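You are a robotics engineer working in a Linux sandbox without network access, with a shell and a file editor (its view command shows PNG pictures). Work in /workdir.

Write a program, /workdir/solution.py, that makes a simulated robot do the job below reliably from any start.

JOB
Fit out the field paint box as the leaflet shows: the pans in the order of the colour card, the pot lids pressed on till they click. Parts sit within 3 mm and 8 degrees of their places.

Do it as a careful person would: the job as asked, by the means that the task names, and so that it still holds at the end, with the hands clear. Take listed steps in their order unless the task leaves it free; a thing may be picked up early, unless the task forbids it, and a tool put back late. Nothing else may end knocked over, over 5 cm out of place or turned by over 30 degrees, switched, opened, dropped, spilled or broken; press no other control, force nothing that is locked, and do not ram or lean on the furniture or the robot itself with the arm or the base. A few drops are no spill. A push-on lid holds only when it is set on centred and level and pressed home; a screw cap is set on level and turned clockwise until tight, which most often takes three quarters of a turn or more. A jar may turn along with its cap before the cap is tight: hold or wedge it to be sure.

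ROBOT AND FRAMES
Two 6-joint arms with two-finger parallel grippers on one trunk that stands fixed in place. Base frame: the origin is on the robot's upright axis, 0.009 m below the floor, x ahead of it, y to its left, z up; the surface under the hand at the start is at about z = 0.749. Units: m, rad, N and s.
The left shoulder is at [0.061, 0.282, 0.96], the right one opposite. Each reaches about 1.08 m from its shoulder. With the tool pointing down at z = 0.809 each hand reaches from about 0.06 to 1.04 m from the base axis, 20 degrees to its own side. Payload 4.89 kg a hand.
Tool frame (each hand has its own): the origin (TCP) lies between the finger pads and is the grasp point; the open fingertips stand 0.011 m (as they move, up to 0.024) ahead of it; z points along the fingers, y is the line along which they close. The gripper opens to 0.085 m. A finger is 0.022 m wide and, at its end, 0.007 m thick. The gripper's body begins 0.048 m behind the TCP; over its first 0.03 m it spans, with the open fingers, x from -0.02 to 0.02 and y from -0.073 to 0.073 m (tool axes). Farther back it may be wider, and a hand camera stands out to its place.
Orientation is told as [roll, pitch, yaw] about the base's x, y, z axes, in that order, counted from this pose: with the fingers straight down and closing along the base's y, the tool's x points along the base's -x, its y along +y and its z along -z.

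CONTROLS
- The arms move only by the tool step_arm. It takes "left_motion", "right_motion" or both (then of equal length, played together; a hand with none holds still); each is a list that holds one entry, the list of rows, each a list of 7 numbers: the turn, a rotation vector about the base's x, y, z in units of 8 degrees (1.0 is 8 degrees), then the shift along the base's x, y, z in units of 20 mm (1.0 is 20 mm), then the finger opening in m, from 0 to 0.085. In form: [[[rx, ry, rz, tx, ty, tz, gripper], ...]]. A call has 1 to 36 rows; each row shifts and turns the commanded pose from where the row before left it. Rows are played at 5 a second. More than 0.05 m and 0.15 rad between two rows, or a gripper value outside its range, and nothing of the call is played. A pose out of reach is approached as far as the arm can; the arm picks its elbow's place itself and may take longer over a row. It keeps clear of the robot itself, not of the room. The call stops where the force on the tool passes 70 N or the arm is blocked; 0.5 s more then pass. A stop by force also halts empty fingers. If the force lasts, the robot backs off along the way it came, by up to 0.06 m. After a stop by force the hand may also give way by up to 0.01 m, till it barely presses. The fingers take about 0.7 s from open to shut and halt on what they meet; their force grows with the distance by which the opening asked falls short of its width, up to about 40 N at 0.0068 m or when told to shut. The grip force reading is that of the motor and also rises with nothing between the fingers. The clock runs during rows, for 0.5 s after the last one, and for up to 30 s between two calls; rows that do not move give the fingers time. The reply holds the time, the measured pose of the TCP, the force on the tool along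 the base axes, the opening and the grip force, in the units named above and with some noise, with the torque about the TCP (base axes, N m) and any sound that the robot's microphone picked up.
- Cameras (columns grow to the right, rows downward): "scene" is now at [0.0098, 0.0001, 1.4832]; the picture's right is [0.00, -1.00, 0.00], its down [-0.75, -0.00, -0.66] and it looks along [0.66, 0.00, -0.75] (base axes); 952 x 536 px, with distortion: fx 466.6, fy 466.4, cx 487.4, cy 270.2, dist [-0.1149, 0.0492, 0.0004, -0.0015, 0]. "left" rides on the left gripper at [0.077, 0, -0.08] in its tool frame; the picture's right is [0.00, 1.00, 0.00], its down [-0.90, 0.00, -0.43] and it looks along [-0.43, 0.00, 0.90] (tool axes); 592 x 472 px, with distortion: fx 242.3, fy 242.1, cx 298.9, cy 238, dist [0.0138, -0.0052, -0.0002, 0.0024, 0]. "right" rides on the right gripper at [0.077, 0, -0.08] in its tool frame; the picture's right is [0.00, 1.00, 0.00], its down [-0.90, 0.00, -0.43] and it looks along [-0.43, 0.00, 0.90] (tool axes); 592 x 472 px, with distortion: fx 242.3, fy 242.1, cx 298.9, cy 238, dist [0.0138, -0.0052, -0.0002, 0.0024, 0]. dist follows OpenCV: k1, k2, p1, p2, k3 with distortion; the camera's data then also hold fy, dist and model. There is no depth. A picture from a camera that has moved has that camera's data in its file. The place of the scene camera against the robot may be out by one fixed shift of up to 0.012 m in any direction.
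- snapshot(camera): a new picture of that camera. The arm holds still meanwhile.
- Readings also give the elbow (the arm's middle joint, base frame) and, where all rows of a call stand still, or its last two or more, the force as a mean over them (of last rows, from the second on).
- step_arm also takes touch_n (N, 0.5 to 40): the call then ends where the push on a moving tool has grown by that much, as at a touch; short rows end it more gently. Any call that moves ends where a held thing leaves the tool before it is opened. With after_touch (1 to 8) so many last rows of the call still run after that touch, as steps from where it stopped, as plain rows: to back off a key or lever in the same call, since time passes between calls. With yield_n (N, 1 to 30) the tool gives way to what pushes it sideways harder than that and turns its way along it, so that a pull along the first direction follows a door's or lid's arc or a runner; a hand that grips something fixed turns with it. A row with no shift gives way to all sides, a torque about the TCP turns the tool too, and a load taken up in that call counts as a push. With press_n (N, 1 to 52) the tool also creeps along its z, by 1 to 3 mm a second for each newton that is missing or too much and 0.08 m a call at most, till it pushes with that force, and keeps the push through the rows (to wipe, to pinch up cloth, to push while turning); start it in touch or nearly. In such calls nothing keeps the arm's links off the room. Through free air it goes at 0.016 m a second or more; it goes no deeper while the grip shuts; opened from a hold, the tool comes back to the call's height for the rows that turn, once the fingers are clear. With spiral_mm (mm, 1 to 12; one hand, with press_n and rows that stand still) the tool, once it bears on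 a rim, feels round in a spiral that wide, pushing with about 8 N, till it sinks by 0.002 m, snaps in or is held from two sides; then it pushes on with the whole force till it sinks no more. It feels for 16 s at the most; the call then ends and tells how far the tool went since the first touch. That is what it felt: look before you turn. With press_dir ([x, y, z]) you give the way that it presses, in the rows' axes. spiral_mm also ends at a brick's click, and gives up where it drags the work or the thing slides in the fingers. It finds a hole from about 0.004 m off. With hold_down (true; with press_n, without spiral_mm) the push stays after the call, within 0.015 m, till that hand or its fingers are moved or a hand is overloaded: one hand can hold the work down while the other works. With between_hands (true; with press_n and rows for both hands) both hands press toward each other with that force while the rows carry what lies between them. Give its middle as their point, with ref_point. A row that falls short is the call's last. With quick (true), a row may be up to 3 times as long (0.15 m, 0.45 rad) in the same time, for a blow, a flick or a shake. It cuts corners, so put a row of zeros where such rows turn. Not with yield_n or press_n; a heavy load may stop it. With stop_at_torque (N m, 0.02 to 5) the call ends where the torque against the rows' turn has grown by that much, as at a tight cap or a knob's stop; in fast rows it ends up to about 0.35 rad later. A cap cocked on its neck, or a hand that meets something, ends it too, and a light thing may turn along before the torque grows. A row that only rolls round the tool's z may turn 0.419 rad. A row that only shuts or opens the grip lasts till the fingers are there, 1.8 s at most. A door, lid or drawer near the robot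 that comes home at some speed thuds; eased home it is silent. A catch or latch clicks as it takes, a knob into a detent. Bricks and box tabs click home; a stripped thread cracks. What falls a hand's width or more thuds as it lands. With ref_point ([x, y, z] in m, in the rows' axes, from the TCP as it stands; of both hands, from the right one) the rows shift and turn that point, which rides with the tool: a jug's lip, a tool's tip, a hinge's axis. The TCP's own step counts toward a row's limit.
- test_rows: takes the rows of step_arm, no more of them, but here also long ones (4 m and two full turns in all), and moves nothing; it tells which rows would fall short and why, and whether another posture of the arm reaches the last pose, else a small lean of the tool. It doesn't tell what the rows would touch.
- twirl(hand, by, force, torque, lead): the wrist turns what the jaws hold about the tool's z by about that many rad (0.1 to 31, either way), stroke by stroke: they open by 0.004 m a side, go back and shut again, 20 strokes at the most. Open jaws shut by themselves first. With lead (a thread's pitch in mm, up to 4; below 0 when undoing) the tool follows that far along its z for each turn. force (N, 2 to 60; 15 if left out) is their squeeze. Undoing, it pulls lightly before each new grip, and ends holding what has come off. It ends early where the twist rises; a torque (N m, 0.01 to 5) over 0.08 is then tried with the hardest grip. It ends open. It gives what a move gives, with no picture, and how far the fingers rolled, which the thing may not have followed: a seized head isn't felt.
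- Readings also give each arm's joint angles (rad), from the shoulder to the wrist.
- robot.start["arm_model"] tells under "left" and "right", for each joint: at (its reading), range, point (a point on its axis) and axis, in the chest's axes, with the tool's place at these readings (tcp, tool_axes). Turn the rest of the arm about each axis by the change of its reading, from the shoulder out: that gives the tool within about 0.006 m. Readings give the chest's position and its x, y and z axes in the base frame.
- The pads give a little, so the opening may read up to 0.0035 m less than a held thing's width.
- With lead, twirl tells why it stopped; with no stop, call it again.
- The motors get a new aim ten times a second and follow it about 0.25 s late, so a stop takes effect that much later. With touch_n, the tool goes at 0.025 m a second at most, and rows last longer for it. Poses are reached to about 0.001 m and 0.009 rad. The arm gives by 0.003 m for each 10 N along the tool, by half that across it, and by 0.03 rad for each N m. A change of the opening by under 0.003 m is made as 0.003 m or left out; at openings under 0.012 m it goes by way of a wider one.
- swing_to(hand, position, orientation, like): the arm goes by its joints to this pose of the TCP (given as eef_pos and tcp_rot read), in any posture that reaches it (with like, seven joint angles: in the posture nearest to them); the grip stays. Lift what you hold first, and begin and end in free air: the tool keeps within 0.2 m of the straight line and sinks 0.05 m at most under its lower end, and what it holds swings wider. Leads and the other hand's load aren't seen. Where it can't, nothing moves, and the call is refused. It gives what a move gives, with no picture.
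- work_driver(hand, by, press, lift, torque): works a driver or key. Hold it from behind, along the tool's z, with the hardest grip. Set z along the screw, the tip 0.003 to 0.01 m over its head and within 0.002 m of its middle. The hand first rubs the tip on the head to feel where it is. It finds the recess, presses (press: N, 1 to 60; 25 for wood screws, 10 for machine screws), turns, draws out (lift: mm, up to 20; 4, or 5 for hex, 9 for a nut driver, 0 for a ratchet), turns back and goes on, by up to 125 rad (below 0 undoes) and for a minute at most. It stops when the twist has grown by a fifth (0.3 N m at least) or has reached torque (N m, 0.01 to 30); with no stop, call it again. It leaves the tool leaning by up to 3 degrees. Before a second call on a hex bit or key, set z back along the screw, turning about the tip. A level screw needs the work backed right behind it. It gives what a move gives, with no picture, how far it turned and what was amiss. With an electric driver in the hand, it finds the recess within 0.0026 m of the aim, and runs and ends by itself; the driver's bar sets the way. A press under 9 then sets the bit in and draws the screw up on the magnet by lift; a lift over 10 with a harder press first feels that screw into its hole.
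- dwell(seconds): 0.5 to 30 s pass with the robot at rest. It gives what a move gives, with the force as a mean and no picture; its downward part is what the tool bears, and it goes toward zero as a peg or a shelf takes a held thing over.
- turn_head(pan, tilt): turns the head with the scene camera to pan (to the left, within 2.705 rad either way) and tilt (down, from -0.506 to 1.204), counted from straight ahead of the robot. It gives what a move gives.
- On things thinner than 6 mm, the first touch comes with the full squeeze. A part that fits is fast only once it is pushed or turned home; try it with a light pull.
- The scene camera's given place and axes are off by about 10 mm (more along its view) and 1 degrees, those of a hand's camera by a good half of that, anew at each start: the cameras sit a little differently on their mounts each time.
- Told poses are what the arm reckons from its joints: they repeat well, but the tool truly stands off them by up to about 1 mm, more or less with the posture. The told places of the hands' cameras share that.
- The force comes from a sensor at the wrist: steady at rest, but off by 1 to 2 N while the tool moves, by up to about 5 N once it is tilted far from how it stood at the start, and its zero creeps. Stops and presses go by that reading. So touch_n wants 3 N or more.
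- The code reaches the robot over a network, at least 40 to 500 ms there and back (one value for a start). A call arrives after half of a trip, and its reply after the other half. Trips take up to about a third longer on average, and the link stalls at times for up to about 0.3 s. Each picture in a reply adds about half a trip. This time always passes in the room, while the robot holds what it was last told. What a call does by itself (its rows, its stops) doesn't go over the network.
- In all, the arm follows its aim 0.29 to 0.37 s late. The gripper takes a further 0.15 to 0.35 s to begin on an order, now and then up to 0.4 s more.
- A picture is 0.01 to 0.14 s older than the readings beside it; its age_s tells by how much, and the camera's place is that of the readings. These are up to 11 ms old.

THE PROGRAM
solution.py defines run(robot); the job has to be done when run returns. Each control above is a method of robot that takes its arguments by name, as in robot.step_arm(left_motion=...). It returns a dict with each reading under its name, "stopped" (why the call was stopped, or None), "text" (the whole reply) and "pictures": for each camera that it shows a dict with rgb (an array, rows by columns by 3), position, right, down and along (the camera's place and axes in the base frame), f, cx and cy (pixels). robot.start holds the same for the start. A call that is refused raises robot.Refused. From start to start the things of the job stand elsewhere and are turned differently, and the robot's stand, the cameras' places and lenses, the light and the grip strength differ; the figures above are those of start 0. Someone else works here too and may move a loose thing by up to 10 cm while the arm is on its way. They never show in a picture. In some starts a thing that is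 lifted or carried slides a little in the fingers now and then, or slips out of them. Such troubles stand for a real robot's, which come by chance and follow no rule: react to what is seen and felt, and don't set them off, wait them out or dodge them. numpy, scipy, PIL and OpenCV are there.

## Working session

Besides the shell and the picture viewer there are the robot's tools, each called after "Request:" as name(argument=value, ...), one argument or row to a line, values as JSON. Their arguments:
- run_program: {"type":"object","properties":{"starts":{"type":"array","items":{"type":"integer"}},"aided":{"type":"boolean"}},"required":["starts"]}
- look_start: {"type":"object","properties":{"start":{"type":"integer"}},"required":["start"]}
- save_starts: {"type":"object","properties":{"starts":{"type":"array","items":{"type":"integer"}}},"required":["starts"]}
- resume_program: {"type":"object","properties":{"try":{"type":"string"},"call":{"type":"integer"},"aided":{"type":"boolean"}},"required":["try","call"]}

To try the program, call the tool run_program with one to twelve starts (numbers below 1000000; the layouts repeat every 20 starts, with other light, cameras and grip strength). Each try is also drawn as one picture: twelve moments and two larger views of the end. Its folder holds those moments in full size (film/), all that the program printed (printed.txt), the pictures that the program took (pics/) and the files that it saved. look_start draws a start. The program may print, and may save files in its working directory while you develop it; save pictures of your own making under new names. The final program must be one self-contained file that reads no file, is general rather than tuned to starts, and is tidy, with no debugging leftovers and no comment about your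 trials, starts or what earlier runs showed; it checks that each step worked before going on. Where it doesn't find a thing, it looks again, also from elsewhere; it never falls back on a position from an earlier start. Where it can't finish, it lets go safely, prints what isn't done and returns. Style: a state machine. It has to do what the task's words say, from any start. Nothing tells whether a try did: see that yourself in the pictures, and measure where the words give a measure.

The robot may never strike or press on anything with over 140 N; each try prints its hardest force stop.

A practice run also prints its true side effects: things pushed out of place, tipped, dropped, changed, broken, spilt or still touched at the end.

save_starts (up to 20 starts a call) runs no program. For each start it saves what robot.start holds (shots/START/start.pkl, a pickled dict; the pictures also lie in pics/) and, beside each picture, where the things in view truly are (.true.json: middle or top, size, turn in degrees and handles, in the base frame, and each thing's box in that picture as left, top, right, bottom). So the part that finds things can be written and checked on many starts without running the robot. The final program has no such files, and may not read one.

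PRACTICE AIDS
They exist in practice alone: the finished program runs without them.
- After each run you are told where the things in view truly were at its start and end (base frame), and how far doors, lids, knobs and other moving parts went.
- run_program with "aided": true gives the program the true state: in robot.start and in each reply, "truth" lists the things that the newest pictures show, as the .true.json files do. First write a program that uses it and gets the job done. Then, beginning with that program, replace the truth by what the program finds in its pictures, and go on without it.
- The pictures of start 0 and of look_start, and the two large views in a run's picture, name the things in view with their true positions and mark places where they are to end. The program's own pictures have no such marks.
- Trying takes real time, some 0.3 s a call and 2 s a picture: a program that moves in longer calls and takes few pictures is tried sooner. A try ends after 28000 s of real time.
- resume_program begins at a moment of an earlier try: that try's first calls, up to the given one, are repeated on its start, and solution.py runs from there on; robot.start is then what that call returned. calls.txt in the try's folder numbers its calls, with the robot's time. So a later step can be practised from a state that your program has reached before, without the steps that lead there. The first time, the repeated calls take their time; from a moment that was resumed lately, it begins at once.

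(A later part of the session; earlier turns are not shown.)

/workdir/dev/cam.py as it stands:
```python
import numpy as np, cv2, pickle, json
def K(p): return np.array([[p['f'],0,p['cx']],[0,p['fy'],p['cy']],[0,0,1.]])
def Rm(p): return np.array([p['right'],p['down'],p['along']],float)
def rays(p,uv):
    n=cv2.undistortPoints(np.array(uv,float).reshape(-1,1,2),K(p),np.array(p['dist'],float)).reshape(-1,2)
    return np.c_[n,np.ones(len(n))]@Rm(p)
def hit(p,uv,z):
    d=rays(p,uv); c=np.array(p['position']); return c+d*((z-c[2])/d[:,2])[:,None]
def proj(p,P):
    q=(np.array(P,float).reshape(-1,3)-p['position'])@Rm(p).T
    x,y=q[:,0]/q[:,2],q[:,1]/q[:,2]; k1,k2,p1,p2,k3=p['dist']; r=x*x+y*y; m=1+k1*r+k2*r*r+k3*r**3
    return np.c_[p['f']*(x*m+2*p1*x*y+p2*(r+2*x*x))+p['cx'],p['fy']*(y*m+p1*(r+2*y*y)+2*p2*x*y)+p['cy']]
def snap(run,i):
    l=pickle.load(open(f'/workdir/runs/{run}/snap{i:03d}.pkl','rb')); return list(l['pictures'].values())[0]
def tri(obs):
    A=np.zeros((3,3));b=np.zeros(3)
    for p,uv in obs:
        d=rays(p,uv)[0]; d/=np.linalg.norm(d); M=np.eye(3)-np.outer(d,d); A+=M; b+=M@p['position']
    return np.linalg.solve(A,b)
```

View /workdir/tmp/a.png

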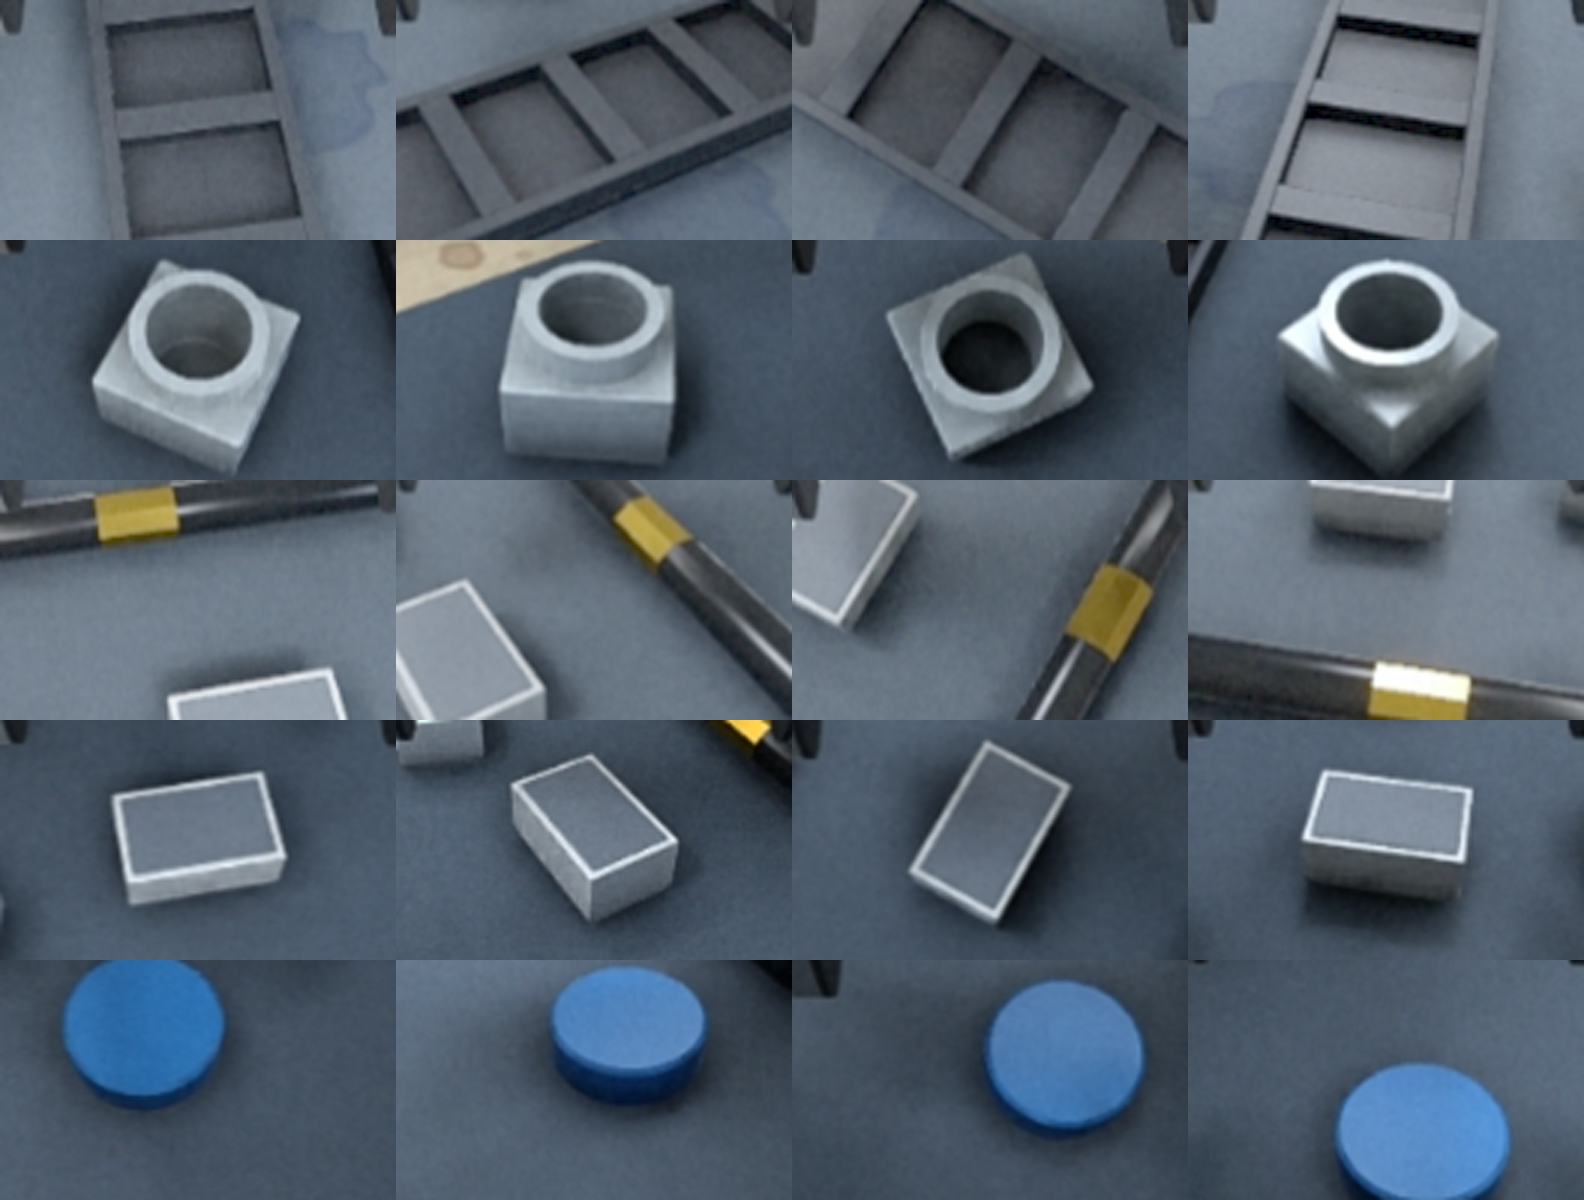

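View /workdir/tmp/b.png

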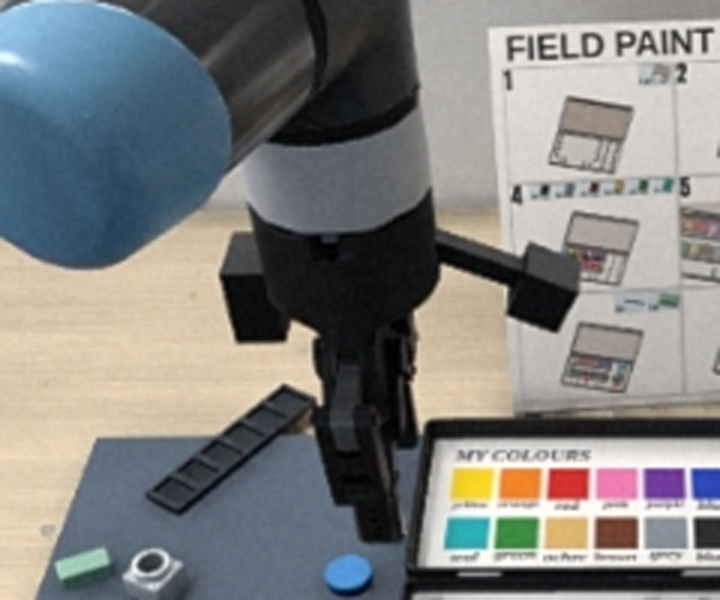

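```bash
cd /workdir; mkdir -p src; cat > src/a_head.py <<'EOF'
"""Fits out the field paint box as its leaflet shows."""

import itertools
from dataclasses import dataclass, field
from functools import cached_property

import cv2
import numpy as np
from scipy.optimize import least_squares, linear_sum_assignment
from scipy.spatial.transform import Rotation

MM = 0.001
DEG = np.pi / 180
X, Y, Z = np.eye(3)


# ---------------------------------------------------------------- poses (4 x 4 matrices)

def frame(rotation=np.eye(3), position=(0, 0, 0)):
    pose = np.eye(4)
    pose[:3, :3], pose[:3, 3] = rotation, position
    return pose


def shift(x=0.0, y=0.0, z=0.0):
    return frame(position=(x, y, z))


def turn(x=0.0, y=0.0, z=0.0):
    return frame(Rotation.from_euler("xyz", [x, y, z]).as_matrix())


def twist(step):
    """The pose for a shift and a rotation vector, six numbers in all."""
    return frame(Rotation.from_rotvec(step[3:]).as_matrix(), step[:3])


def untwist(pose):
    return np.r_[pose[:3, 3], Rotation.from_matrix(pose[:3, :3]).as_rotvec()]


def inverse(pose):
    return frame(pose[:3, :3].T, -pose[:3, :3].T @ pose[:3, 3])


def carry(pose, points):
    return np.asarray(points) @ pose[:3, :3].T + pose[:3, 3]


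def unit(vectors):
    return vectors / np.maximum(np.linalg.norm(vectors, axis=-1, keepdims=True), 1e-12)


def distance(a, b):
    return float(np.linalg.norm(a[:3, 3] - b[:3, 3]))


def angle(a, b):
    return float(np.arccos(np.clip((np.trace(a[:3, :3].T @ b[:3, :3]) - 1) / 2, -1, 1)))


def tilt(pose):
    return float(np.arccos(np.clip(pose[2, 2], -1, 1)))


def heading(pose):
    """The yaw of a pose, taken from its y axis."""
    return float(np.arctan2(-pose[0, 1], pose[1, 1]))


def squared(pose, direction):
    """The pose, turned about its origin till its nearest axis lies along direction."""
    along = direction @ pose[:3, :3]
    k = np.argmax(abs(along))
    cross = np.cross(pose[:3, k] * np.sign(along[k]), direction)
    swing = Rotation.from_rotvec(unit(cross) * np.arcsin(np.linalg.norm(cross)))
    return frame(swing.as_matrix() @ pose[:3, :3], pose[:3, 3])


def corners(low, high):
    return np.array(list(itertools.product(*zip(low, high))), float)


EOF
cat > src/b_shapes.py <<'EOF'
# ---------------------------------------------------------------- edge models
# An edge model is a table with one row for each sample point of an edge. The columns:
POINT, TANGENT, FACE_A, FACE_B = (slice(i, i + 3) for i in (0, 3, 6, 9))
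LENGTH = 12    # of the piece of edge that the point stands for
CONTRAST = 13  # 1: darker inside the outline than outside, -1: lighter, 0: not known
ROUNDED = 14   # 1: on a round surface, so seen only as a silhouette


def line(start, end, face_a, face_b, contrast=0, rounded=0, spacing=3.0):
    """Samples of a straight edge between two faces. Lengths are given in mm."""
    start, end = np.array(start, float), np.array(end, float)
    length = np.linalg.norm(end - start)
    count = max(1, round(length / spacing) - 1)
    return np.array([np.r_[(start + share * (end - start)) * MM, unit(end - start), face_a, face_b,
                           length / count * MM, contrast, rounded]
                     for share in np.arange(1, count + 1) / (count + 1)])


def rectangle(centre, size_x, size_y, contrast=0, spacing=3.0):
    """An outline drawn on a face that looks up."""
    points = centre + np.array([[1, 1, 0], [-1, 1, 0], [-1, -1, 0], [1, -1, 0]]) * [size_x, size_y, 0] / 2
    return np.vstack([line(points[i - 1], points[i], Z, Z, contrast, spacing=spacing) for i in range(4)])


def block(size, centre=(0, 0, 0), spacing=3.0):
    half, edges = np.array(size) / 2, []
    for (along, u, v), a, b in itertools.product(((X, Y, Z), (Y, Z, X), (Z, X, Y)), (1, -1), (1, -1)):
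        middle = centre + (a * u + b * v) * half
        edges.append(line(middle - along * half, middle + along * half, a * u, b * v, spacing=spacing))
    return np.vstack(edges)


def spoke(bearing):
    return np.array([np.cos(bearing), np.sin(bearing), 0])


def circle(diameter, z, face=Z, contrast=0):
    """A cylinder's rim, or with a contrast the mouth of a hole."""
    count = round(diameter)
    return np.array([np.r_[(out * diameter / 2 + z * Z) * MM, np.cross(Z, out), face, face if contrast else out,
                           np.pi * diameter / count * MM, contrast, 0]
                     for out in map(spoke, np.arange(count) * 2 * np.pi / count)])


def barrel(diameter, low, high, facets=24):
    """The silhouette of a cylinder's side."""
    half = np.pi / facets
    return np.vstack([line(spoke(b) * diameter / 2 + low * Z, spoke(b) * diameter / 2 + high * Z,
                           spoke(b - half), spoke(b + half), rounded=1)
                      for b in np.arange(facets) * 2 * half])


def laid_along_x(edges):
    edges = edges.copy()
    for columns in (POINT, TANGENT, FACE_A, FACE_B):
        edges[:, columns] = np.roll(edges[:, columns], 1, axis=1)
    return edges


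def facing(edges, eye):
    """Which samples are seen from eye, a point (or several) in the model's frame."""
    sight = unit(eye[..., None, :] - edges[:, POINT])
    a, b = (sight * edges[:, FACE_A]).sum(-1), (sight * edges[:, FACE_B]).sum(-1)
    front, back = np.maximum(a, b), np.minimum(a, b)
    return (front > 0) & ((back <= 0) | (back > 0.12) & (edges[:, ROUNDED] == 0))


EOF
cat > src/d_view.py <<'EOF'
# ---------------------------------------------------------------- pictures

class View:
    """A picture with the pose and the lens of its camera."""
    DIRECTIONS = 12

    def __init__(self, picture, correction=np.eye(4)):
        self.rgb = np.asarray(picture["rgb"], np.float32)
        axes = np.array([picture["right"], picture["down"], picture["along"]], float).T
        self.told = frame(Rotation.from_matrix(axes).as_matrix(), picture["position"])
        self.pose = self.told @ correction
        self.focal = np.array([picture["f"], picture.get("fy", picture["f"])])
        self.middle = np.array([picture["cx"], picture["cy"]])
        self.lens = np.array(picture.get("dist", np.zeros(5)), float)
        self.clear = np.zeros(self.rgb.shape[:2], np.uint8)
        self.clear[4:-4, 4:-4] = 1

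    @property
    def eye(self):
        return self.pose[:3, 3]

    def project(self, points):
        local = (np.asarray(points) - self.eye) @ self.pose[:3, :3]
        flat = local[..., :2] / np.maximum(local[..., 2:], 1e-3)
        x, y = flat[..., 0], flat[..., 1]
        k1, k2, p1, p2, k3 = self.lens
        r = np.minimum(x * x + y * y, 3.0)
        radial = 1 + r * (k1 + r * (k2 + r * k3)) + 2 * (p1 * y.clip(-2, 2) + p2 * x.clip(-2, 2))
        return np.stack([x * radial + p2 * r, y * radial + p1 * r], -1) * self.focal + self.middle

    def cast(self, pixels, height):
        """The points at this height that the pixels show."""
        matrix = np.array([[self.focal[0], 0, self.middle[0]], [0, self.focal[1], self.middle[1]], [0, 0, 1]])
        flat = cv2.undistortPoints(np.array(pixels, float).reshape(-1, 1, 2), matrix, self.lens)[:, 0]
        rays = np.c_[flat, np.ones(len(flat))] @ self.pose[:3, :3].T
        return self.eye + rays * (height - self.eye[2]) / rays[:, 2:]

    def paint(self, image, points, value, margin=2):
        """Fills in where the convex body with these corners shows."""
        hull = cv2.convexHull(self.project(points).clip(-9999, 9999).round().astype(np.int32))
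        cv2.fillConvexPoly(image, hull, value)
        cv2.polylines(image, [hull], True, value, 2 * margin + 1)

    def behind(self, bodies):
        """This view without what these convex bodies hide."""
        view = object.__new__(View)
        view.__dict__.update(self.__dict__, clear=self.clear.copy())
        for body in bodies:
            view.paint(view.clear, body, 0)
        return view

    def shows(self, pixels):
        limit = np.array(self.clear.shape[::-1]) - 1
        index = np.clip(pixels.round(), 0, limit).astype(int)
        return self.clear[index[..., 1], index[..., 0]] > 0

    def sample(self, pixels, image=None):
        pixels = pixels.astype(np.float32)
        return cv2.remap(self.rgb if image is None else image, pixels[..., 0], pixels[..., 1],
                         cv2.INTER_CUBIC, borderMode=cv2.BORDER_REPLICATE)

    def colour(self, points):
        """The median colour at these points, or None if they are hidden."""
        pixels = self.project(points)
        seen = self.shows(pixels)
        return np.median(self.sample(pixels[None, seen])[0], axis=0) if seen.mean() > 0.5 else None

    @cached_property
    def smooth(self):
        return cv2.GaussianBlur(self.rgb, (0, 0), 0.6)

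    @cached_property
    def slopes(self):
        """The gradient of the colour channel that changes most, in levels per pixel."""
        dx, dy = (cv2.Sobel(self.smooth, -1, *order, scale=1 / 8) for order in ((1, 0), (0, 1)))
        channel = np.argmax(dx * dx + dy * dy, axis=2)[..., None]
        return [np.take_along_axis(d, channel, 2)[..., 0] for d in (dx, dy)]

    @cached_property
    def grain(self):
        return max(0.6, float(np.percentile(np.hypot(*self.slopes), 40)))

    @cached_property
    def nearness(self):
        """For each direction, a map that is 100 on edges across it and falls to 0 beside them."""
        dx, dy = self.slopes
        edges = cv2.Canny((dx * 16).astype(np.int16), (dy * 16).astype(np.int16),
                          32 * self.grain, 52 * self.grain, L2gradient=True) > 0
        bearing = np.arctan2(dy, dx)
        maps = []
        for k in range(self.DIRECTIONS):
            alike = edges & (abs(np.cos(bearing - k * np.pi / self.DIRECTIONS)) > np.cos(20 * DEG))
            gap = cv2.distanceTransform((~alike).astype(np.uint8), cv2.DIST_L2, 3)
            maps.append((100 - 30 * np.minimum(gap, 10 / 3)).astype(np.uint8))
        return np.array(maps)

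    def trace(self, points, tangents):
        """Where edge samples show: pixels, normals in the picture, and pixels per metre of edge."""
        pixels = self.project(points)
        along = (self.project(points + tangents * 1e-4) - pixels) / 1e-4
        return pixels, unit(along)[..., ::-1] * [-1, 1], np.linalg.norm(along, axis=-1)

    def edge_offsets(self, pixels, normals, contrast, reach):
        """How far along each normal the picture has an edge; NaN where it has none."""
        steps = np.arange(-np.ceil(reach) - 1, np.ceil(reach) + 1.1, 0.5)
        across = pixels[:, None] + normals[:, None] * steps[:, None]
        aside = (normals[:, ::-1] * [1, -1])[:, None]
        strips = [self.sample(across + k * aside, self.smooth) for k in (-1.5, -0.5, 0.5, 1.5)]
        profile = sum(strips) / 4
        slope = profile[:, 2:] - profile[:, :-2]
        slant = (strips[2] + strips[3] - strips[0] - strips[1])[:, 2:-2] / 4
        strength = np.linalg.norm(slope, axis=2)
        before, here, after = strength[:, :-2], strength[:, 1:-1], strength[:, 2:]
        peak = (here >= before) & (here > after) & (here > 2.5 * self.grain)
        peak &= (here > 1.7 * np.linalg.norm(slant, axis=2)) & (slope[:, 1:-1].sum(2) * contrast[:, None] >= 0)
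        place = steps[2:-2] + 0.25 * (before - after) / np.minimum(before - 2 * here + after, -1e-6)
        merit = np.where(peak, np.sqrt(here) * np.exp(-0.7 * (steps[2:-2] / reach) ** 2), 0)
        best = np.arange(len(pixels)), merit.argmax(1)
        return np.where(merit[best] > 0, place[best], np.nan)


@dataclass
class Match:
    """The samples of a model that a view shows, and the edges found near them."""
    points: np.ndarray
    pixels: np.ndarray
    normals: np.ndarray
    lengths: np.ndarray
    offsets: np.ndarray

    def misses(self, view, pose):
        """How far, in pixels, the model at this pose lies from the edges that were found."""
        moved = view.project(carry(pose, self.points)) - self.pixels
        return ((moved * self.normals).sum(1) - self.offsets)[np.isfinite(self.offsets)]


def match(edges, pose, view, reach):
    edges = edges[facing(edges, carry(inverse(pose), view.eye))]
    pixels, normals, scale = view.trace(carry(pose, edges[:, POINT]), edges[:, TANGENT] @ pose[:3, :3].T)
    seen = view.shows(pixels)
    edges, pixels, normals = edges[seen], pixels[seen], normals[seen]
    offsets = view.edge_offsets(pixels, normals, edges[:, CONTRAST], reach) if seen.any() else np.zeros(0)
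    return Match(edges[:, POINT], pixels, normals, scale[seen] * edges[:, LENGTH], offsets)


def fit(edges, guess, views, slack, reaches=(4, 2.5, 1.5, 1.5)):
    """Moves a model onto the edges in the views. slack is the guess's doubt along and about its axes."""
    step = np.zeros(6)
    for reach in reaches:
        pose = guess @ twist(step)
        matches = [(view, match(edges, pose, view, reach)) for view in views]
        trials = [pose] + [guess @ twist(step + nudge) for nudge in np.eye(6) * 1e-5]
        miss, *nudged = [np.concatenate([m.misses(view, trial) for view, m in matches]) for trial in trials]
        jacobian = (np.array(nudged) - miss).T / 1e-5
        prior, change = np.diag(1 / np.square(slack)), np.zeros(6)
        for scale in (reach, reach / 2, reach / 3):
            weight = 1 / (1 + ((miss + jacobian @ change) / scale) ** 2)
            change = -np.linalg.solve(jacobian.T * weight @ jacobian + prior,
                                      jacobian.T * weight @ miss + prior @ step)
        step = step + change
    return guess @ twist(step)


def agreement(edges, pose, views):
    """The share of a model's edges that the views bear out, and those edges' length in pixels."""
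    matches = [match(edges, pose, view, 1.5) for view in views]
    lengths = np.concatenate([m.lengths for m in matches])
    offsets = np.nan_to_num(np.concatenate([m.offsets for m in matches]), nan=9.0)
    total = lengths.sum()
    return float(lengths @ np.clip(1.8 - abs(offsets), 0, 1) / max(total, 1)), float(total)


EOF
cat > dev/dims.py <<'EOF'
import sys; sys.path.insert(0,'/workdir/dev')
from cam import snap; import pickle
for f in 'a_head b_shapes d_view'.split(): exec(open(f'/workdir/src/{f}.py').read())
np.set_printoptions(suppress=True,linewidth=160,precision=2)
x=pickle.load(open('/workdir/tmp/ba0.pkl','rb'))
def RV(run,i,h=0):
    v=View(snap(run,i),twist(x[10+6*h:16+6*h])); v.clear[265:]=0; return v
def dimfit(name,make,d,pose,views,fixed=()):
    d=np.array(d,float)
    for reach in (10,6,4,2.5,1.5,1.5,1.5):
        e=make(d)
        if reach>5: pose=fit(e,pose,views,[.01,.01,.002,.02,.02,.3],(reach,reach,reach)); continue
        dE=[(make(d+k*1e-3)[:,POINT]-e[:,POINT])/1e-3 for k in np.eye(len(d))]
        ms=[match(e,pose,v,reach) for v in views]
        idx=[[np.argmin(abs(e[:,POINT]-p).sum(1)) for p in m.points] for m in ms]
        def f(y):
            P=e[:,POINT]+np.tensordot(y[6:6+len(d)],dE,1); r=[]
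            off=y[6+len(d):].reshape(-1,3)
            for v,m,i,o in zip(views,ms,idx,off):
                m.points=P[i]; r.append(m.misses(v,shift(*o*MM)@pose@twist(y[:6]*1e-3)))
            return np.concatenate(r+[y[:6+len(d)]*0.01,off.ravel()*3])
        r=least_squares(f,np.zeros(6+len(d)+3*len(views)),loss='soft_l1',f_scale=0.4,diff_step=None)
        pose=pose@twist(r.x[:6]*1e-3); d=d+r.x[6:6+len(d)]
    print(name,d,pose[:3,3]*1000,Rotation.from_matrix(pose[:3,:3]).as_euler('xyz',degrees=True),[round(agreement(make(d),pose,[v])[0],2) for v in views],[round(v.grain,2) for v in views[:1]])
    return pose
if __name__=='__main__':
    G=lambda j:[RV('008_start0',4*j+i,int(j==5)) for i in range(4)]
    dimfit('rail',lambda d:np.vstack([block(d[:3])]+[rectangle([(i-2.5)*d[3],0,d[2]/2],d[4],d[5],1) for i in range(6)]),[160,37,8,26,20.2,31.2],shift(.742,-.305,.762)@turn(z=89*DEG),G(0)+[RV('005_start0',6)])
    dimfit('pot',lambda d:np.vstack([block([d[0],d[0],d[1]],(0,0,d[1]/2-14)),circle(d[2],d[4]),circle(d[3],d[4],contrast=1)]),[32,20,26,20,14],shift(.81,-.319,.772)@turn(z=55*DEG),G(1)+[RV('005_start0',7)])
    v=RV('005_start0',8); ends=v.cast([(591-(163+(1367-1040)/2),471-(155+10/2)),(591-(163+(1387-1040)/2),471-(155+322/2))],.7635); print(ends)
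    dimfit('brush',lambda d:laid_along_x(np.vstack([barrel(d[0],-58,-10,12),barrel(d[1],10,58,12),barrel(d[5],-7,7,12),circle(9,d[2]),circle(9,-d[3],-Z),circle(11,d[4]/2),circle(11,-d[4]/2,-Z)])),[11,11,60,60,16,11],shift(*ends.mean(0))@turn(z=np.arctan2(*(ends[0]-ends[1])[1::-1])),G(2)+[v]+G(3))
    dimfit('pan',lambda d:np.vstack([block(d[:3]),rectangle([0,0,d[2]/2+d[5]],d[3],d[4],1)]),[30,19,14,27.6,16.6,0],shift(.594,-.293,.765)@turn(z=1*DEG),G(3)+[v])
    p=G(4)[1].cast([G(4)[1].project(np.array((0.687,0.2,0.765)))-[11,-21]],.769)[0]
    dimfit('lid',lambda d:np.vstack([circle(d[0],d[1]/2),circle(d[2],-d[1]/2,-Z),barrel(d[3],-5,5)]),[31,11,31,31],shift(*p-[0,0,.0055]),G(4))
    v=RV('005_start0',23,1); p=v.cast([(591-(163+(1308-1040)/2),471-(155+(538-380)/2))],.770)[0]
    dimfit('eraser',lambda d:block(d),[40,20,12],shift(*p-[0,0,.006])@turn(z=-66*DEG),G(5)+[v,RV('005_start0',24,1)])
EOF
python3 dev/dims.py
```

```text
rail [160.16  36.53   7.9   26.03  20.12  31.12] [ 742.4  -304.17  762.28] [-0.53 -0.   88.54] [0.96, 0.99, 0.97, 0.98, 0.97] [1.21]
pot [31.74 19.05 27.04 20.49 12.62] [ 810.24 -318.42  774.14] [ 0.04  0.1  55.17] [0.96, 0.93, 0.98, 0.86, 0.94] [1.25]
[[ 0.67 -0.35  0.76]
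 [ 0.55 -0.35  0.76]]
brush [10.91 10.58 60.82 61.09 16.32 11.35] [ 609.37 -345.65  763.72] [ 1.09 -0.21 -0.38] [1.0, 0.88, 0.88, 0.93, 0.92, 0.0, 0.94, 0.89, 0.93] [1.22]
pan [29.9  18.95 11.68 27.34 16.21 -0.06] [ 594.54 -292.56  766.57] [-0.08 -0.29  0.73] [1.0, 1.0, 0.88, 0.98, 0.86] [1.2]
lid [32.99 11.35 32.36 32.94] [696.35 186.06 763.11] [-1.6   2.17 35.24] [0.97, 0.9, 0.86, 0.99] [1.15]
eraser [37.64 19.55 12.71] [703.7  383.74 765.73] [  0.93  -0.37 -64.66] [0.76, 0.9, 0.91, 0.77, 0.92, 0.8] [0.79]
```

```bash
cd /workdir; cat > dev/dims2.py <<'EOF'
from dims import *
G=lambda j:[RV('008_start0',4*j+i,int(j==5)) for i in range(4)]
def tap(size,t,c=(0,0,0)):
    e=block(size); s=(size[2]/2-e[:,2]/MM)/size[2]
    e[:,0]*=1-s*t/size[0]; e[:,1]*=1-s*t/size[1]; e[:,:3]+=np.array(c)*MM; return e
def draw(e,pose,views,k=7,w=36,h=28,g=1):
    out=[]
    for v in views:
        u=v.project(pose[:3,3]).round(); im=cv2.resize(cv2.getRectSubPix(((v.rgb/255)**g*255).astype(np.uint8),(2*w+1,2*h+1),tuple(u)),None,fx=k,fy=k,interpolation=cv2.INTER_CUBIC)
        for p in match(e,pose,v,1.5).pixels: cv2.circle(im,tuple(((p-u+[w+.5,h+.5])*k).astype(int).tolist()),1,(255,0,0),-1)
        out.append(im[::-1,::-1,::-1])
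    return np.hstack(out)
v=RV('005_start0',8)
p=dimfit('pan',lambda d:np.vstack([tap(d[:3],d[5]),rectangle([0,0,d[2]/2],d[3],d[4],1)]),[30,19,14,27.6,16.6,1],shift(.594,-.293,.765)@turn(z=1*DEG),G(3)+[v])
a=draw(block([30,19,14]),shift(.5945,-.29256,.7653)@turn(z=.7*DEG),G(3)[:2]+G(3)[3:],g=.7)
dimfit('pot',lambda d:np.vstack([tap([d[0],d[0],d[1]],d[5],(0,0,d[1]/2-14)),circle(d[2],d[4]),circle(d[3],d[4],contrast=1)]),[32,20,27,20.4,14,1],shift(.81,-.319,.772)@turn(z=55*DEG),G(1)+[RV('005_start0',7)])
p=dimfit('eraser',lambda d:tap(d[:3],d[3]),[38,19.4,12.5,0],shift(.7037,.3837,.7657)@turn(z=-65*DEG),G(5)+[RV('005_start0',23,1),RV('005_start0',24,1)])
b=draw(block([38,20,13]),p,G(5)[:2]+G(5)[3:],g=.7)
cv2.imwrite('/workdir/tmp/a.png',np.vstack([a,b]))
EOF
cd dev; python3 dims2.py
```

```text
pan [30.12 19.09 12.27 27.33 16.21  0.77] [ 594.56 -292.57  766.23] [-0.11 -0.1   0.71] [1.0, 1.0, 0.94, 0.97, 0.86] [1.2]
pot [31.71 18.96 27.03 20.49 12.52 -0.11] [ 810.24 -318.42  774.24] [ 0.    0.08 55.18] [0.96, 0.94, 0.98, 0.86, 0.95] [1.25]
eraser [38.24 19.67 15.28  3.18] [703.56 383.73 764.35] [ -0.28   0.3  -64.34] [0.91, 0.89, 0.89, 0.92, 0.88, 0.71] [0.79]
```

View /workdir/tmp/a.png

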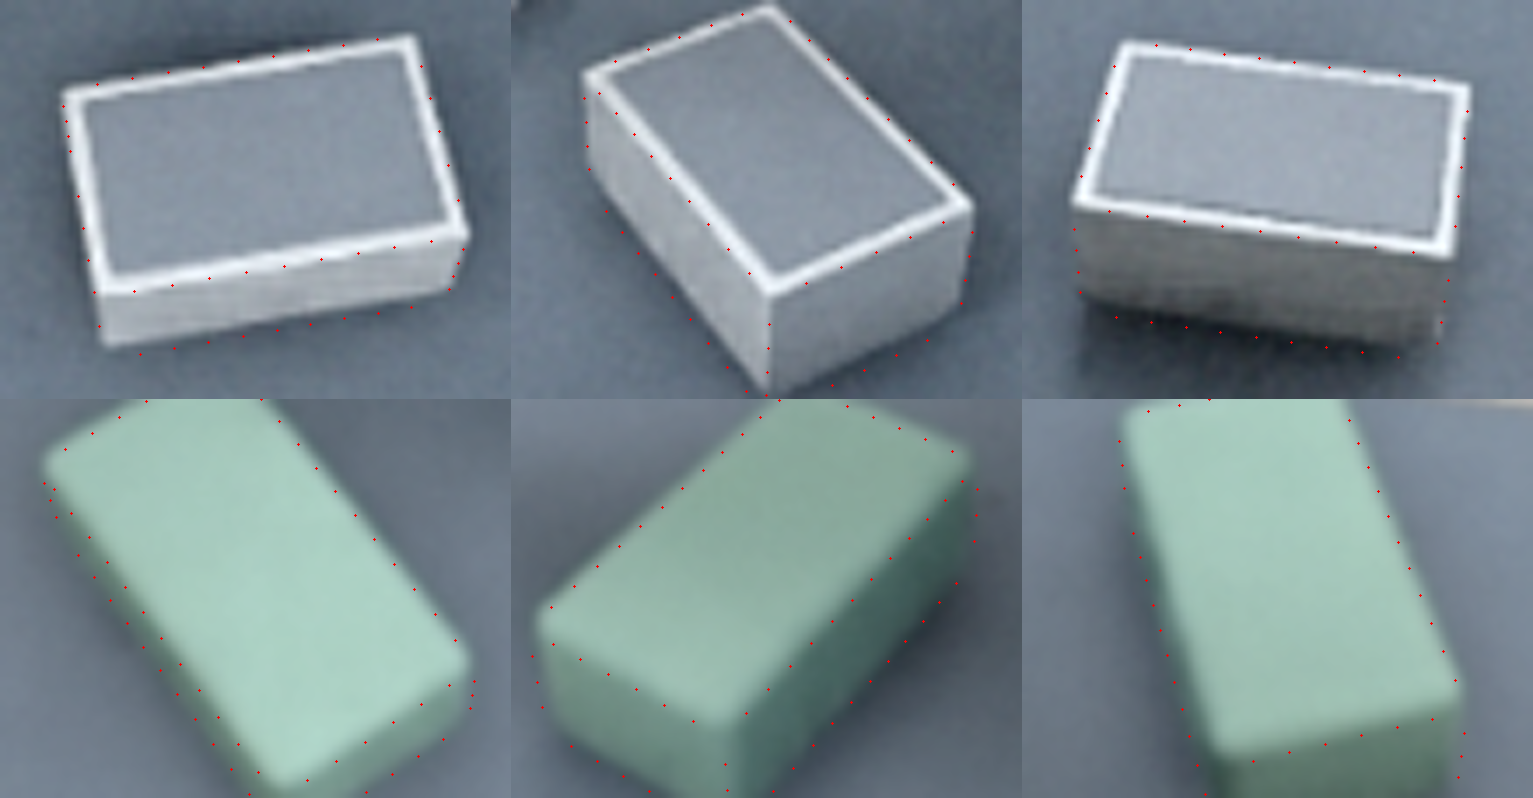

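```bash
cd /workdir; cat > src/f_arm.py <<'EOF'
# ---------------------------------------------------------------- arms

DOWN = frame(np.diag([-1.0, 1.0, -1.0]))
NARROW = 0.013
WIDE = 0.085


class Setback(Exception):
    """A step did not work out."""


def pointing(yaw, pitch=0.0):
    """The tool pointing down. A positive pitch lifts the camera's side of the hand."""
    return turn(y=pitch, z=yaw) @ DOWN


def fingertip(opening):
    """How far the fingertips stand ahead of the TCP."""
    return float(np.interp(opening, [0, 0.019, 0.030, 0.045, 0.060, 0.085],
                           [0.0242, 0.0242, 0.0237, 0.0221, 0.0194, 0.011]))


def hand_bodies(opening):
    """The hand as blocks of eight corners in the tool frame, the two pads first."""
    tip, gap = fingertip(opening) / MM, opening / 2 / MM

    def wedge(front, back):
        return np.vstack([corners((-x, y0), (x, y1)) @ np.eye(2, 3) + z * Z for x, y0, y1, z in (front, back)])

    finger = [wedge((11, gap, gap + 7, tip), (11, gap, gap + 8, tip - 38)),
              wedge((7, gap + 7, gap + 11, tip - 3), (8, gap + 7, gap + 17, tip - 38)),
              wedge((13, gap + 3, gap + 19, tip - 38), (20, gap - 2, gap + 31, tip - 54)),
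              wedge((20, gap - 2, gap + 31, tip - 54), (20, 5, gap * 0.3 + 61, -62))]
    bodies = [body * [1, side, 1] for body in finger for side in (1, -1)]
    bodies += [wedge((20, -30, 30, -48), (38, -40, 40, -78))]
    return [body * MM for body in bodies]


WRIST_BODIES = [corners(low, high) * MM for low, high in [
    ((65, -15, -110), (100, 15, -73)), ((-65, -20, -135), (38, 20, -80)), ((-45, -45, -300), (45, 45, -110))]]


class Link:
    """The line to the robot, with its latest readings."""

    def __init__(self, robot):
        self.robot, self.reading = robot, robot.start

    def call(self, control, **arguments):
        try:
            reply = getattr(self.robot, control)(**arguments)
        except self.robot.Refused as refusal:
            raise Setback(f"{control} was refused: {refusal}") from refusal
        if "t" in reply:
            self.reading = {**self.reading, **reply}
        return reply

    def picture(self, camera):
        return self.call("snapshot", camera=camera)["pictures"][camera]


class Arm:
    """One arm with its gripper and camera."""

    def __init__(self, link, name):
        self.link, self.name = link, name
        self.side = 1 if name == "left" else -1
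        self.aim = self.pose
        self.opening = min(self.width, WIDE)
        self.told_mount = inverse(self.pose) @ View(link.reading["pictures"][name]).told
        self.correction = np.eye(4)

    def read(self, what):
        return self.link.reading[f"{self.name}_{what}"]

    @property
    def pose(self):
        return shift(*self.read("eef_pos")) @ turn(*self.read("tcp_rot")) @ DOWN

    @property
    def width(self):
        return self.read("gripper_width")

    def look(self):
        view = View(self.link.picture(self.name), self.correction)
        for body in hand_bodies(self.width):
            view.paint(view.clear, carry(self.pose, body), 0, margin=3)
        return view

    def viewpoint(self, point, yaw, pitch, range_, off_axis=0.0):
        """The tool pose from which the point shows at this range, off_axis above the picture's middle."""
        camera = pointing(yaw, pitch) @ self.told_mount @ self.correction @ turn(x=off_axis)
        return shift(*(point - carry(camera, range_ * Z))) @ pointing(yaw, pitch)

    def rows(self, path, pace, spin):
        """Rows along straight lines through the poses. The wrist turns through the front, never the back."""
        rows, last = [], self.aim
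        for goal in path:
            start = last
            yaw, swing = heading(start), heading(goal) - heading(start)
            lean = turn(z=-yaw) @ frame(start[:3, :3])
            bend = untwist(inverse(lean) @ turn(z=-heading(goal)) @ frame(goal[:3, :3]))
            count = int(max(distance(start, goal) / pace, (abs(swing) + np.linalg.norm(bend)) / spin)) + 1
            for share in np.arange(1, count + 1) / count:
                pose = turn(z=yaw + share * swing) @ lean @ twist(share * bend)
                pose[:3, 3] = start[:3, 3] + share * (goal[:3, 3] - start[:3, 3])
                rotation = Rotation.from_matrix(pose[:3, :3] @ last[:3, :3].T).as_rotvec()
                rows.append(np.r_[rotation / (8 * DEG), (pose[:3, 3] - last[:3, 3]) / 0.02, self.opening].tolist())
                last = pose
        return rows

    def reaches(self, *path):
        try:
            reply = self.link.call("test_rows", **{f"{self.name}_motion": [self.rows(path, 1.0, 0.8)]})
        except Setback:
            return False
        return "fall short" not in reply["text"]

    def play(self, rows, **options):
        for first in range(0, len(rows), 36):
            reply = self.link.call("step_arm", **{f"{self.name}_motion": [rows[first:first + 36]]}, **options)
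            if reply["stopped"]:
                break
        return reply

    def move(self, *path, pace=0.045, touch=None):
        """Goes through the poses. With touch (N) it halts at a contact, and tells whether it did."""
        reply = self.play(self.rows(path, pace, 0.14), **({"touch_n": touch} if touch else {}))
        if reply["stopped"] or distance(path[-1], self.pose) > 1.5 * MM or angle(path[-1], self.pose) > DEG:
            self.aim = self.pose
        else:
            # The arm settles a little off its aim, and the aim drifts: split the difference.
            self.aim = path[-1] @ twist(untwist(inverse(path[-1]) @ self.pose) / 2)
        if reply["stopped"] and not touch:
            raise Setback(f"the {self.name} arm {reply['stopped']}")
        return bool(reply["stopped"])

    def grip(self, opening):
        self.opening = float(np.clip(opening, 0, WIDE))
        self.play([[0.0] * 6 + [self.opening]] * 3)

    def press(self, force, rows=10, **options):
        """Pushes along the fingers, and returns what the robot has to tell of it."""
        reply = self.play([[0.0] * 6 + [self.opening]] * rows, press_n=force, **options)
        self.aim = self.pose
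        return reply["text"]


EOF
cat > dev/hm.py <<'EOF'
from dims import *
exec(open('/workdir/src/f_arm.py').read())
out=[]
for i in (0,2,4,6):
    l=pickle.load(open(f'/workdir/runs/006_start0/snap{i:03d}.pkl','rb')); r=l['read']; v=RV('006_start0',i)
    T=shift(*r['right_eef_pos'])@turn(*r['right_tcp_rot'])@DOWN
    im=cv2.resize(((v.rgb/255)**.5*255).astype(np.uint8),None,fx=1.4,fy=1.4)
    for b in hand_bodies(r['right_gripper_width']):
        cv2.polylines(im,[cv2.convexHull((v.project(carry(T,b))*1.4).astype(np.int32))],True,(255,0,0))
    out.append(im[330:,:,::-1])
cv2.imwrite('/workdir/tmp/a.png',np.vstack([np.hstack(out[:2]),np.hstack(out[2:])]))
EOF
cd dev; python3 hm.py
```

```text
(no output)
```

View /workdir/tmp/a.png

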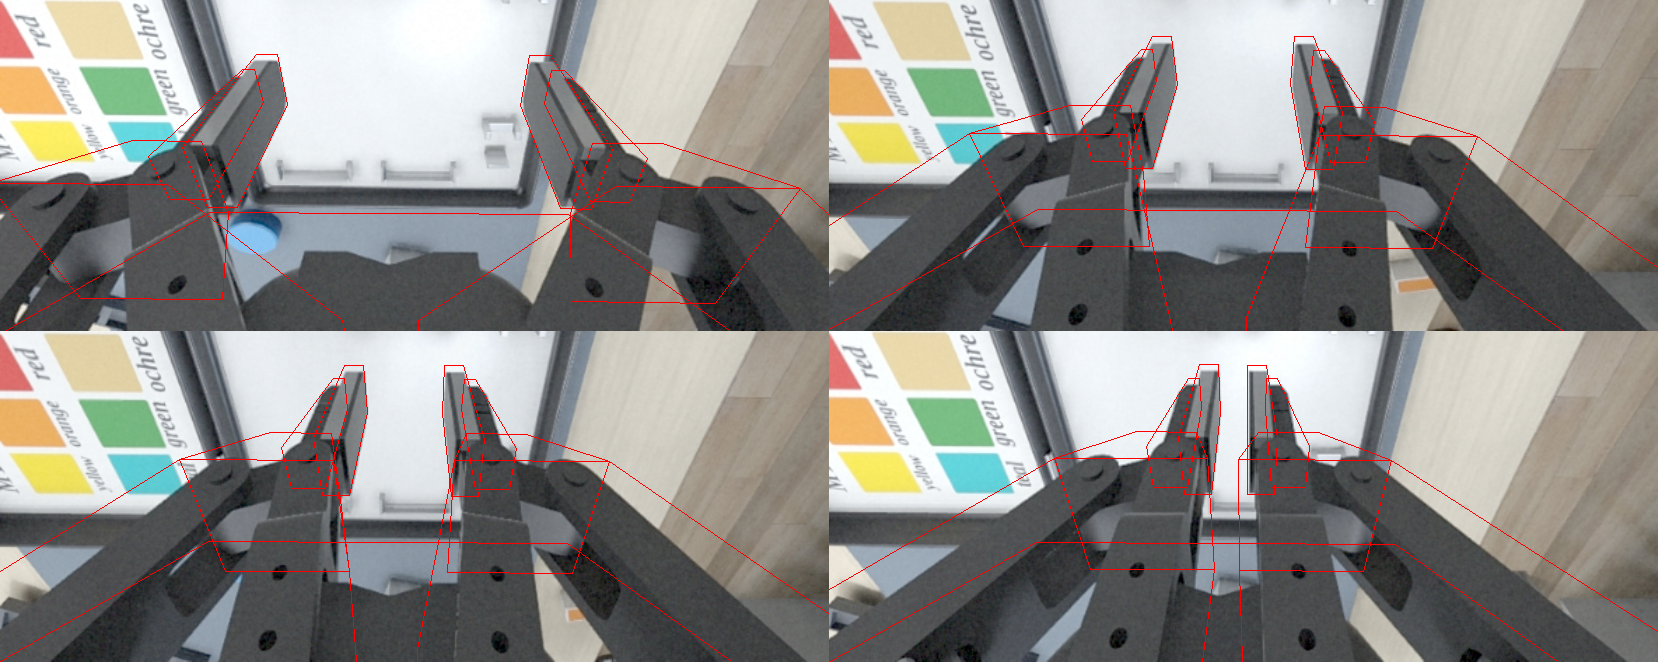

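```bash
cd /workdir; cat > dev/dims3.py <<'EOF'
from dims import *
exec(open('/workdir/src/f_arm.py').read())
def RV2(run,i,h=0):
    l=pickle.load(open(f'/workdir/runs/{run}/snap{i:03d}.pkl','rb')); r=l['read']; n=['right','left'][h]
    v=View(l['pictures'][n],twist(x[10+6*h:16+6*h])); T=shift(*r[n+'_eef_pos'])@turn(*r[n+'_tcp_rot'])@DOWN
    for b in hand_bodies(r[n+'_gripper_width']): v.paint(v.clear,carry(T,b),0,3)
    return v
V=[RV2('006_start0',i) for i in [0]+list(range(8,17))]+[RV2('005_start0',i) for i in range(11,23)]+[RV2('004_start0',i) for i in range(10,15)]
def make(d):
    a,b=d[0]/2,d[1]/2
    e=[line((s*a,-110,0),(s*a,110,0),-s*X,-s*X,spacing=10) for s in (1,-1)]+[line((-60,s*b,0),(60,s*b,0),-s*Y,-s*Y,spacing=10) for s in (1,-1)]
    c=np.vstack([rectangle([(j-.5)*d[5],(i-2.5)*d[6],0],35.3,32.7,1,7) for i in range(6) for j in range(2)])
    c[:,:3]=carry(shift(*d[2:5]*MM)@turn(z=d[7]*1e-3),c[:,:3])
    return np.vstack(e+[c])
C=twist(np.r_[x[:3],0,0,x[5]])
p=dimfit('box',make,[151,252,167.4,1,-2,54.64,37.22,0],C@shift(-.1674,-.001,.002),V)
print((inverse(C)@p)[:3,3]*1000)
EOF
cd dev; python3 dims3.py
```

```text
box [154.77 256.99 167.59   0.99  -1.66  54.9   37.33  -0.14] [600.71   9.6  764.39] [ 0.09  0.1  -0.31] [1.0, 1.0, 0.98, 1.0, 1.0, 0.99, 1.0, 1.0, 0.99, 1.0, 0.99, 0.98, 1.0, 0.84, 1.0, 0.87, 1.0, 0.89, 1.0, 0.97, 1.0, 0.94, 1.0, 1.0, 1.0, 0.99, 1.0] [1.52]
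[-167.22   -0.82    1.59]
```

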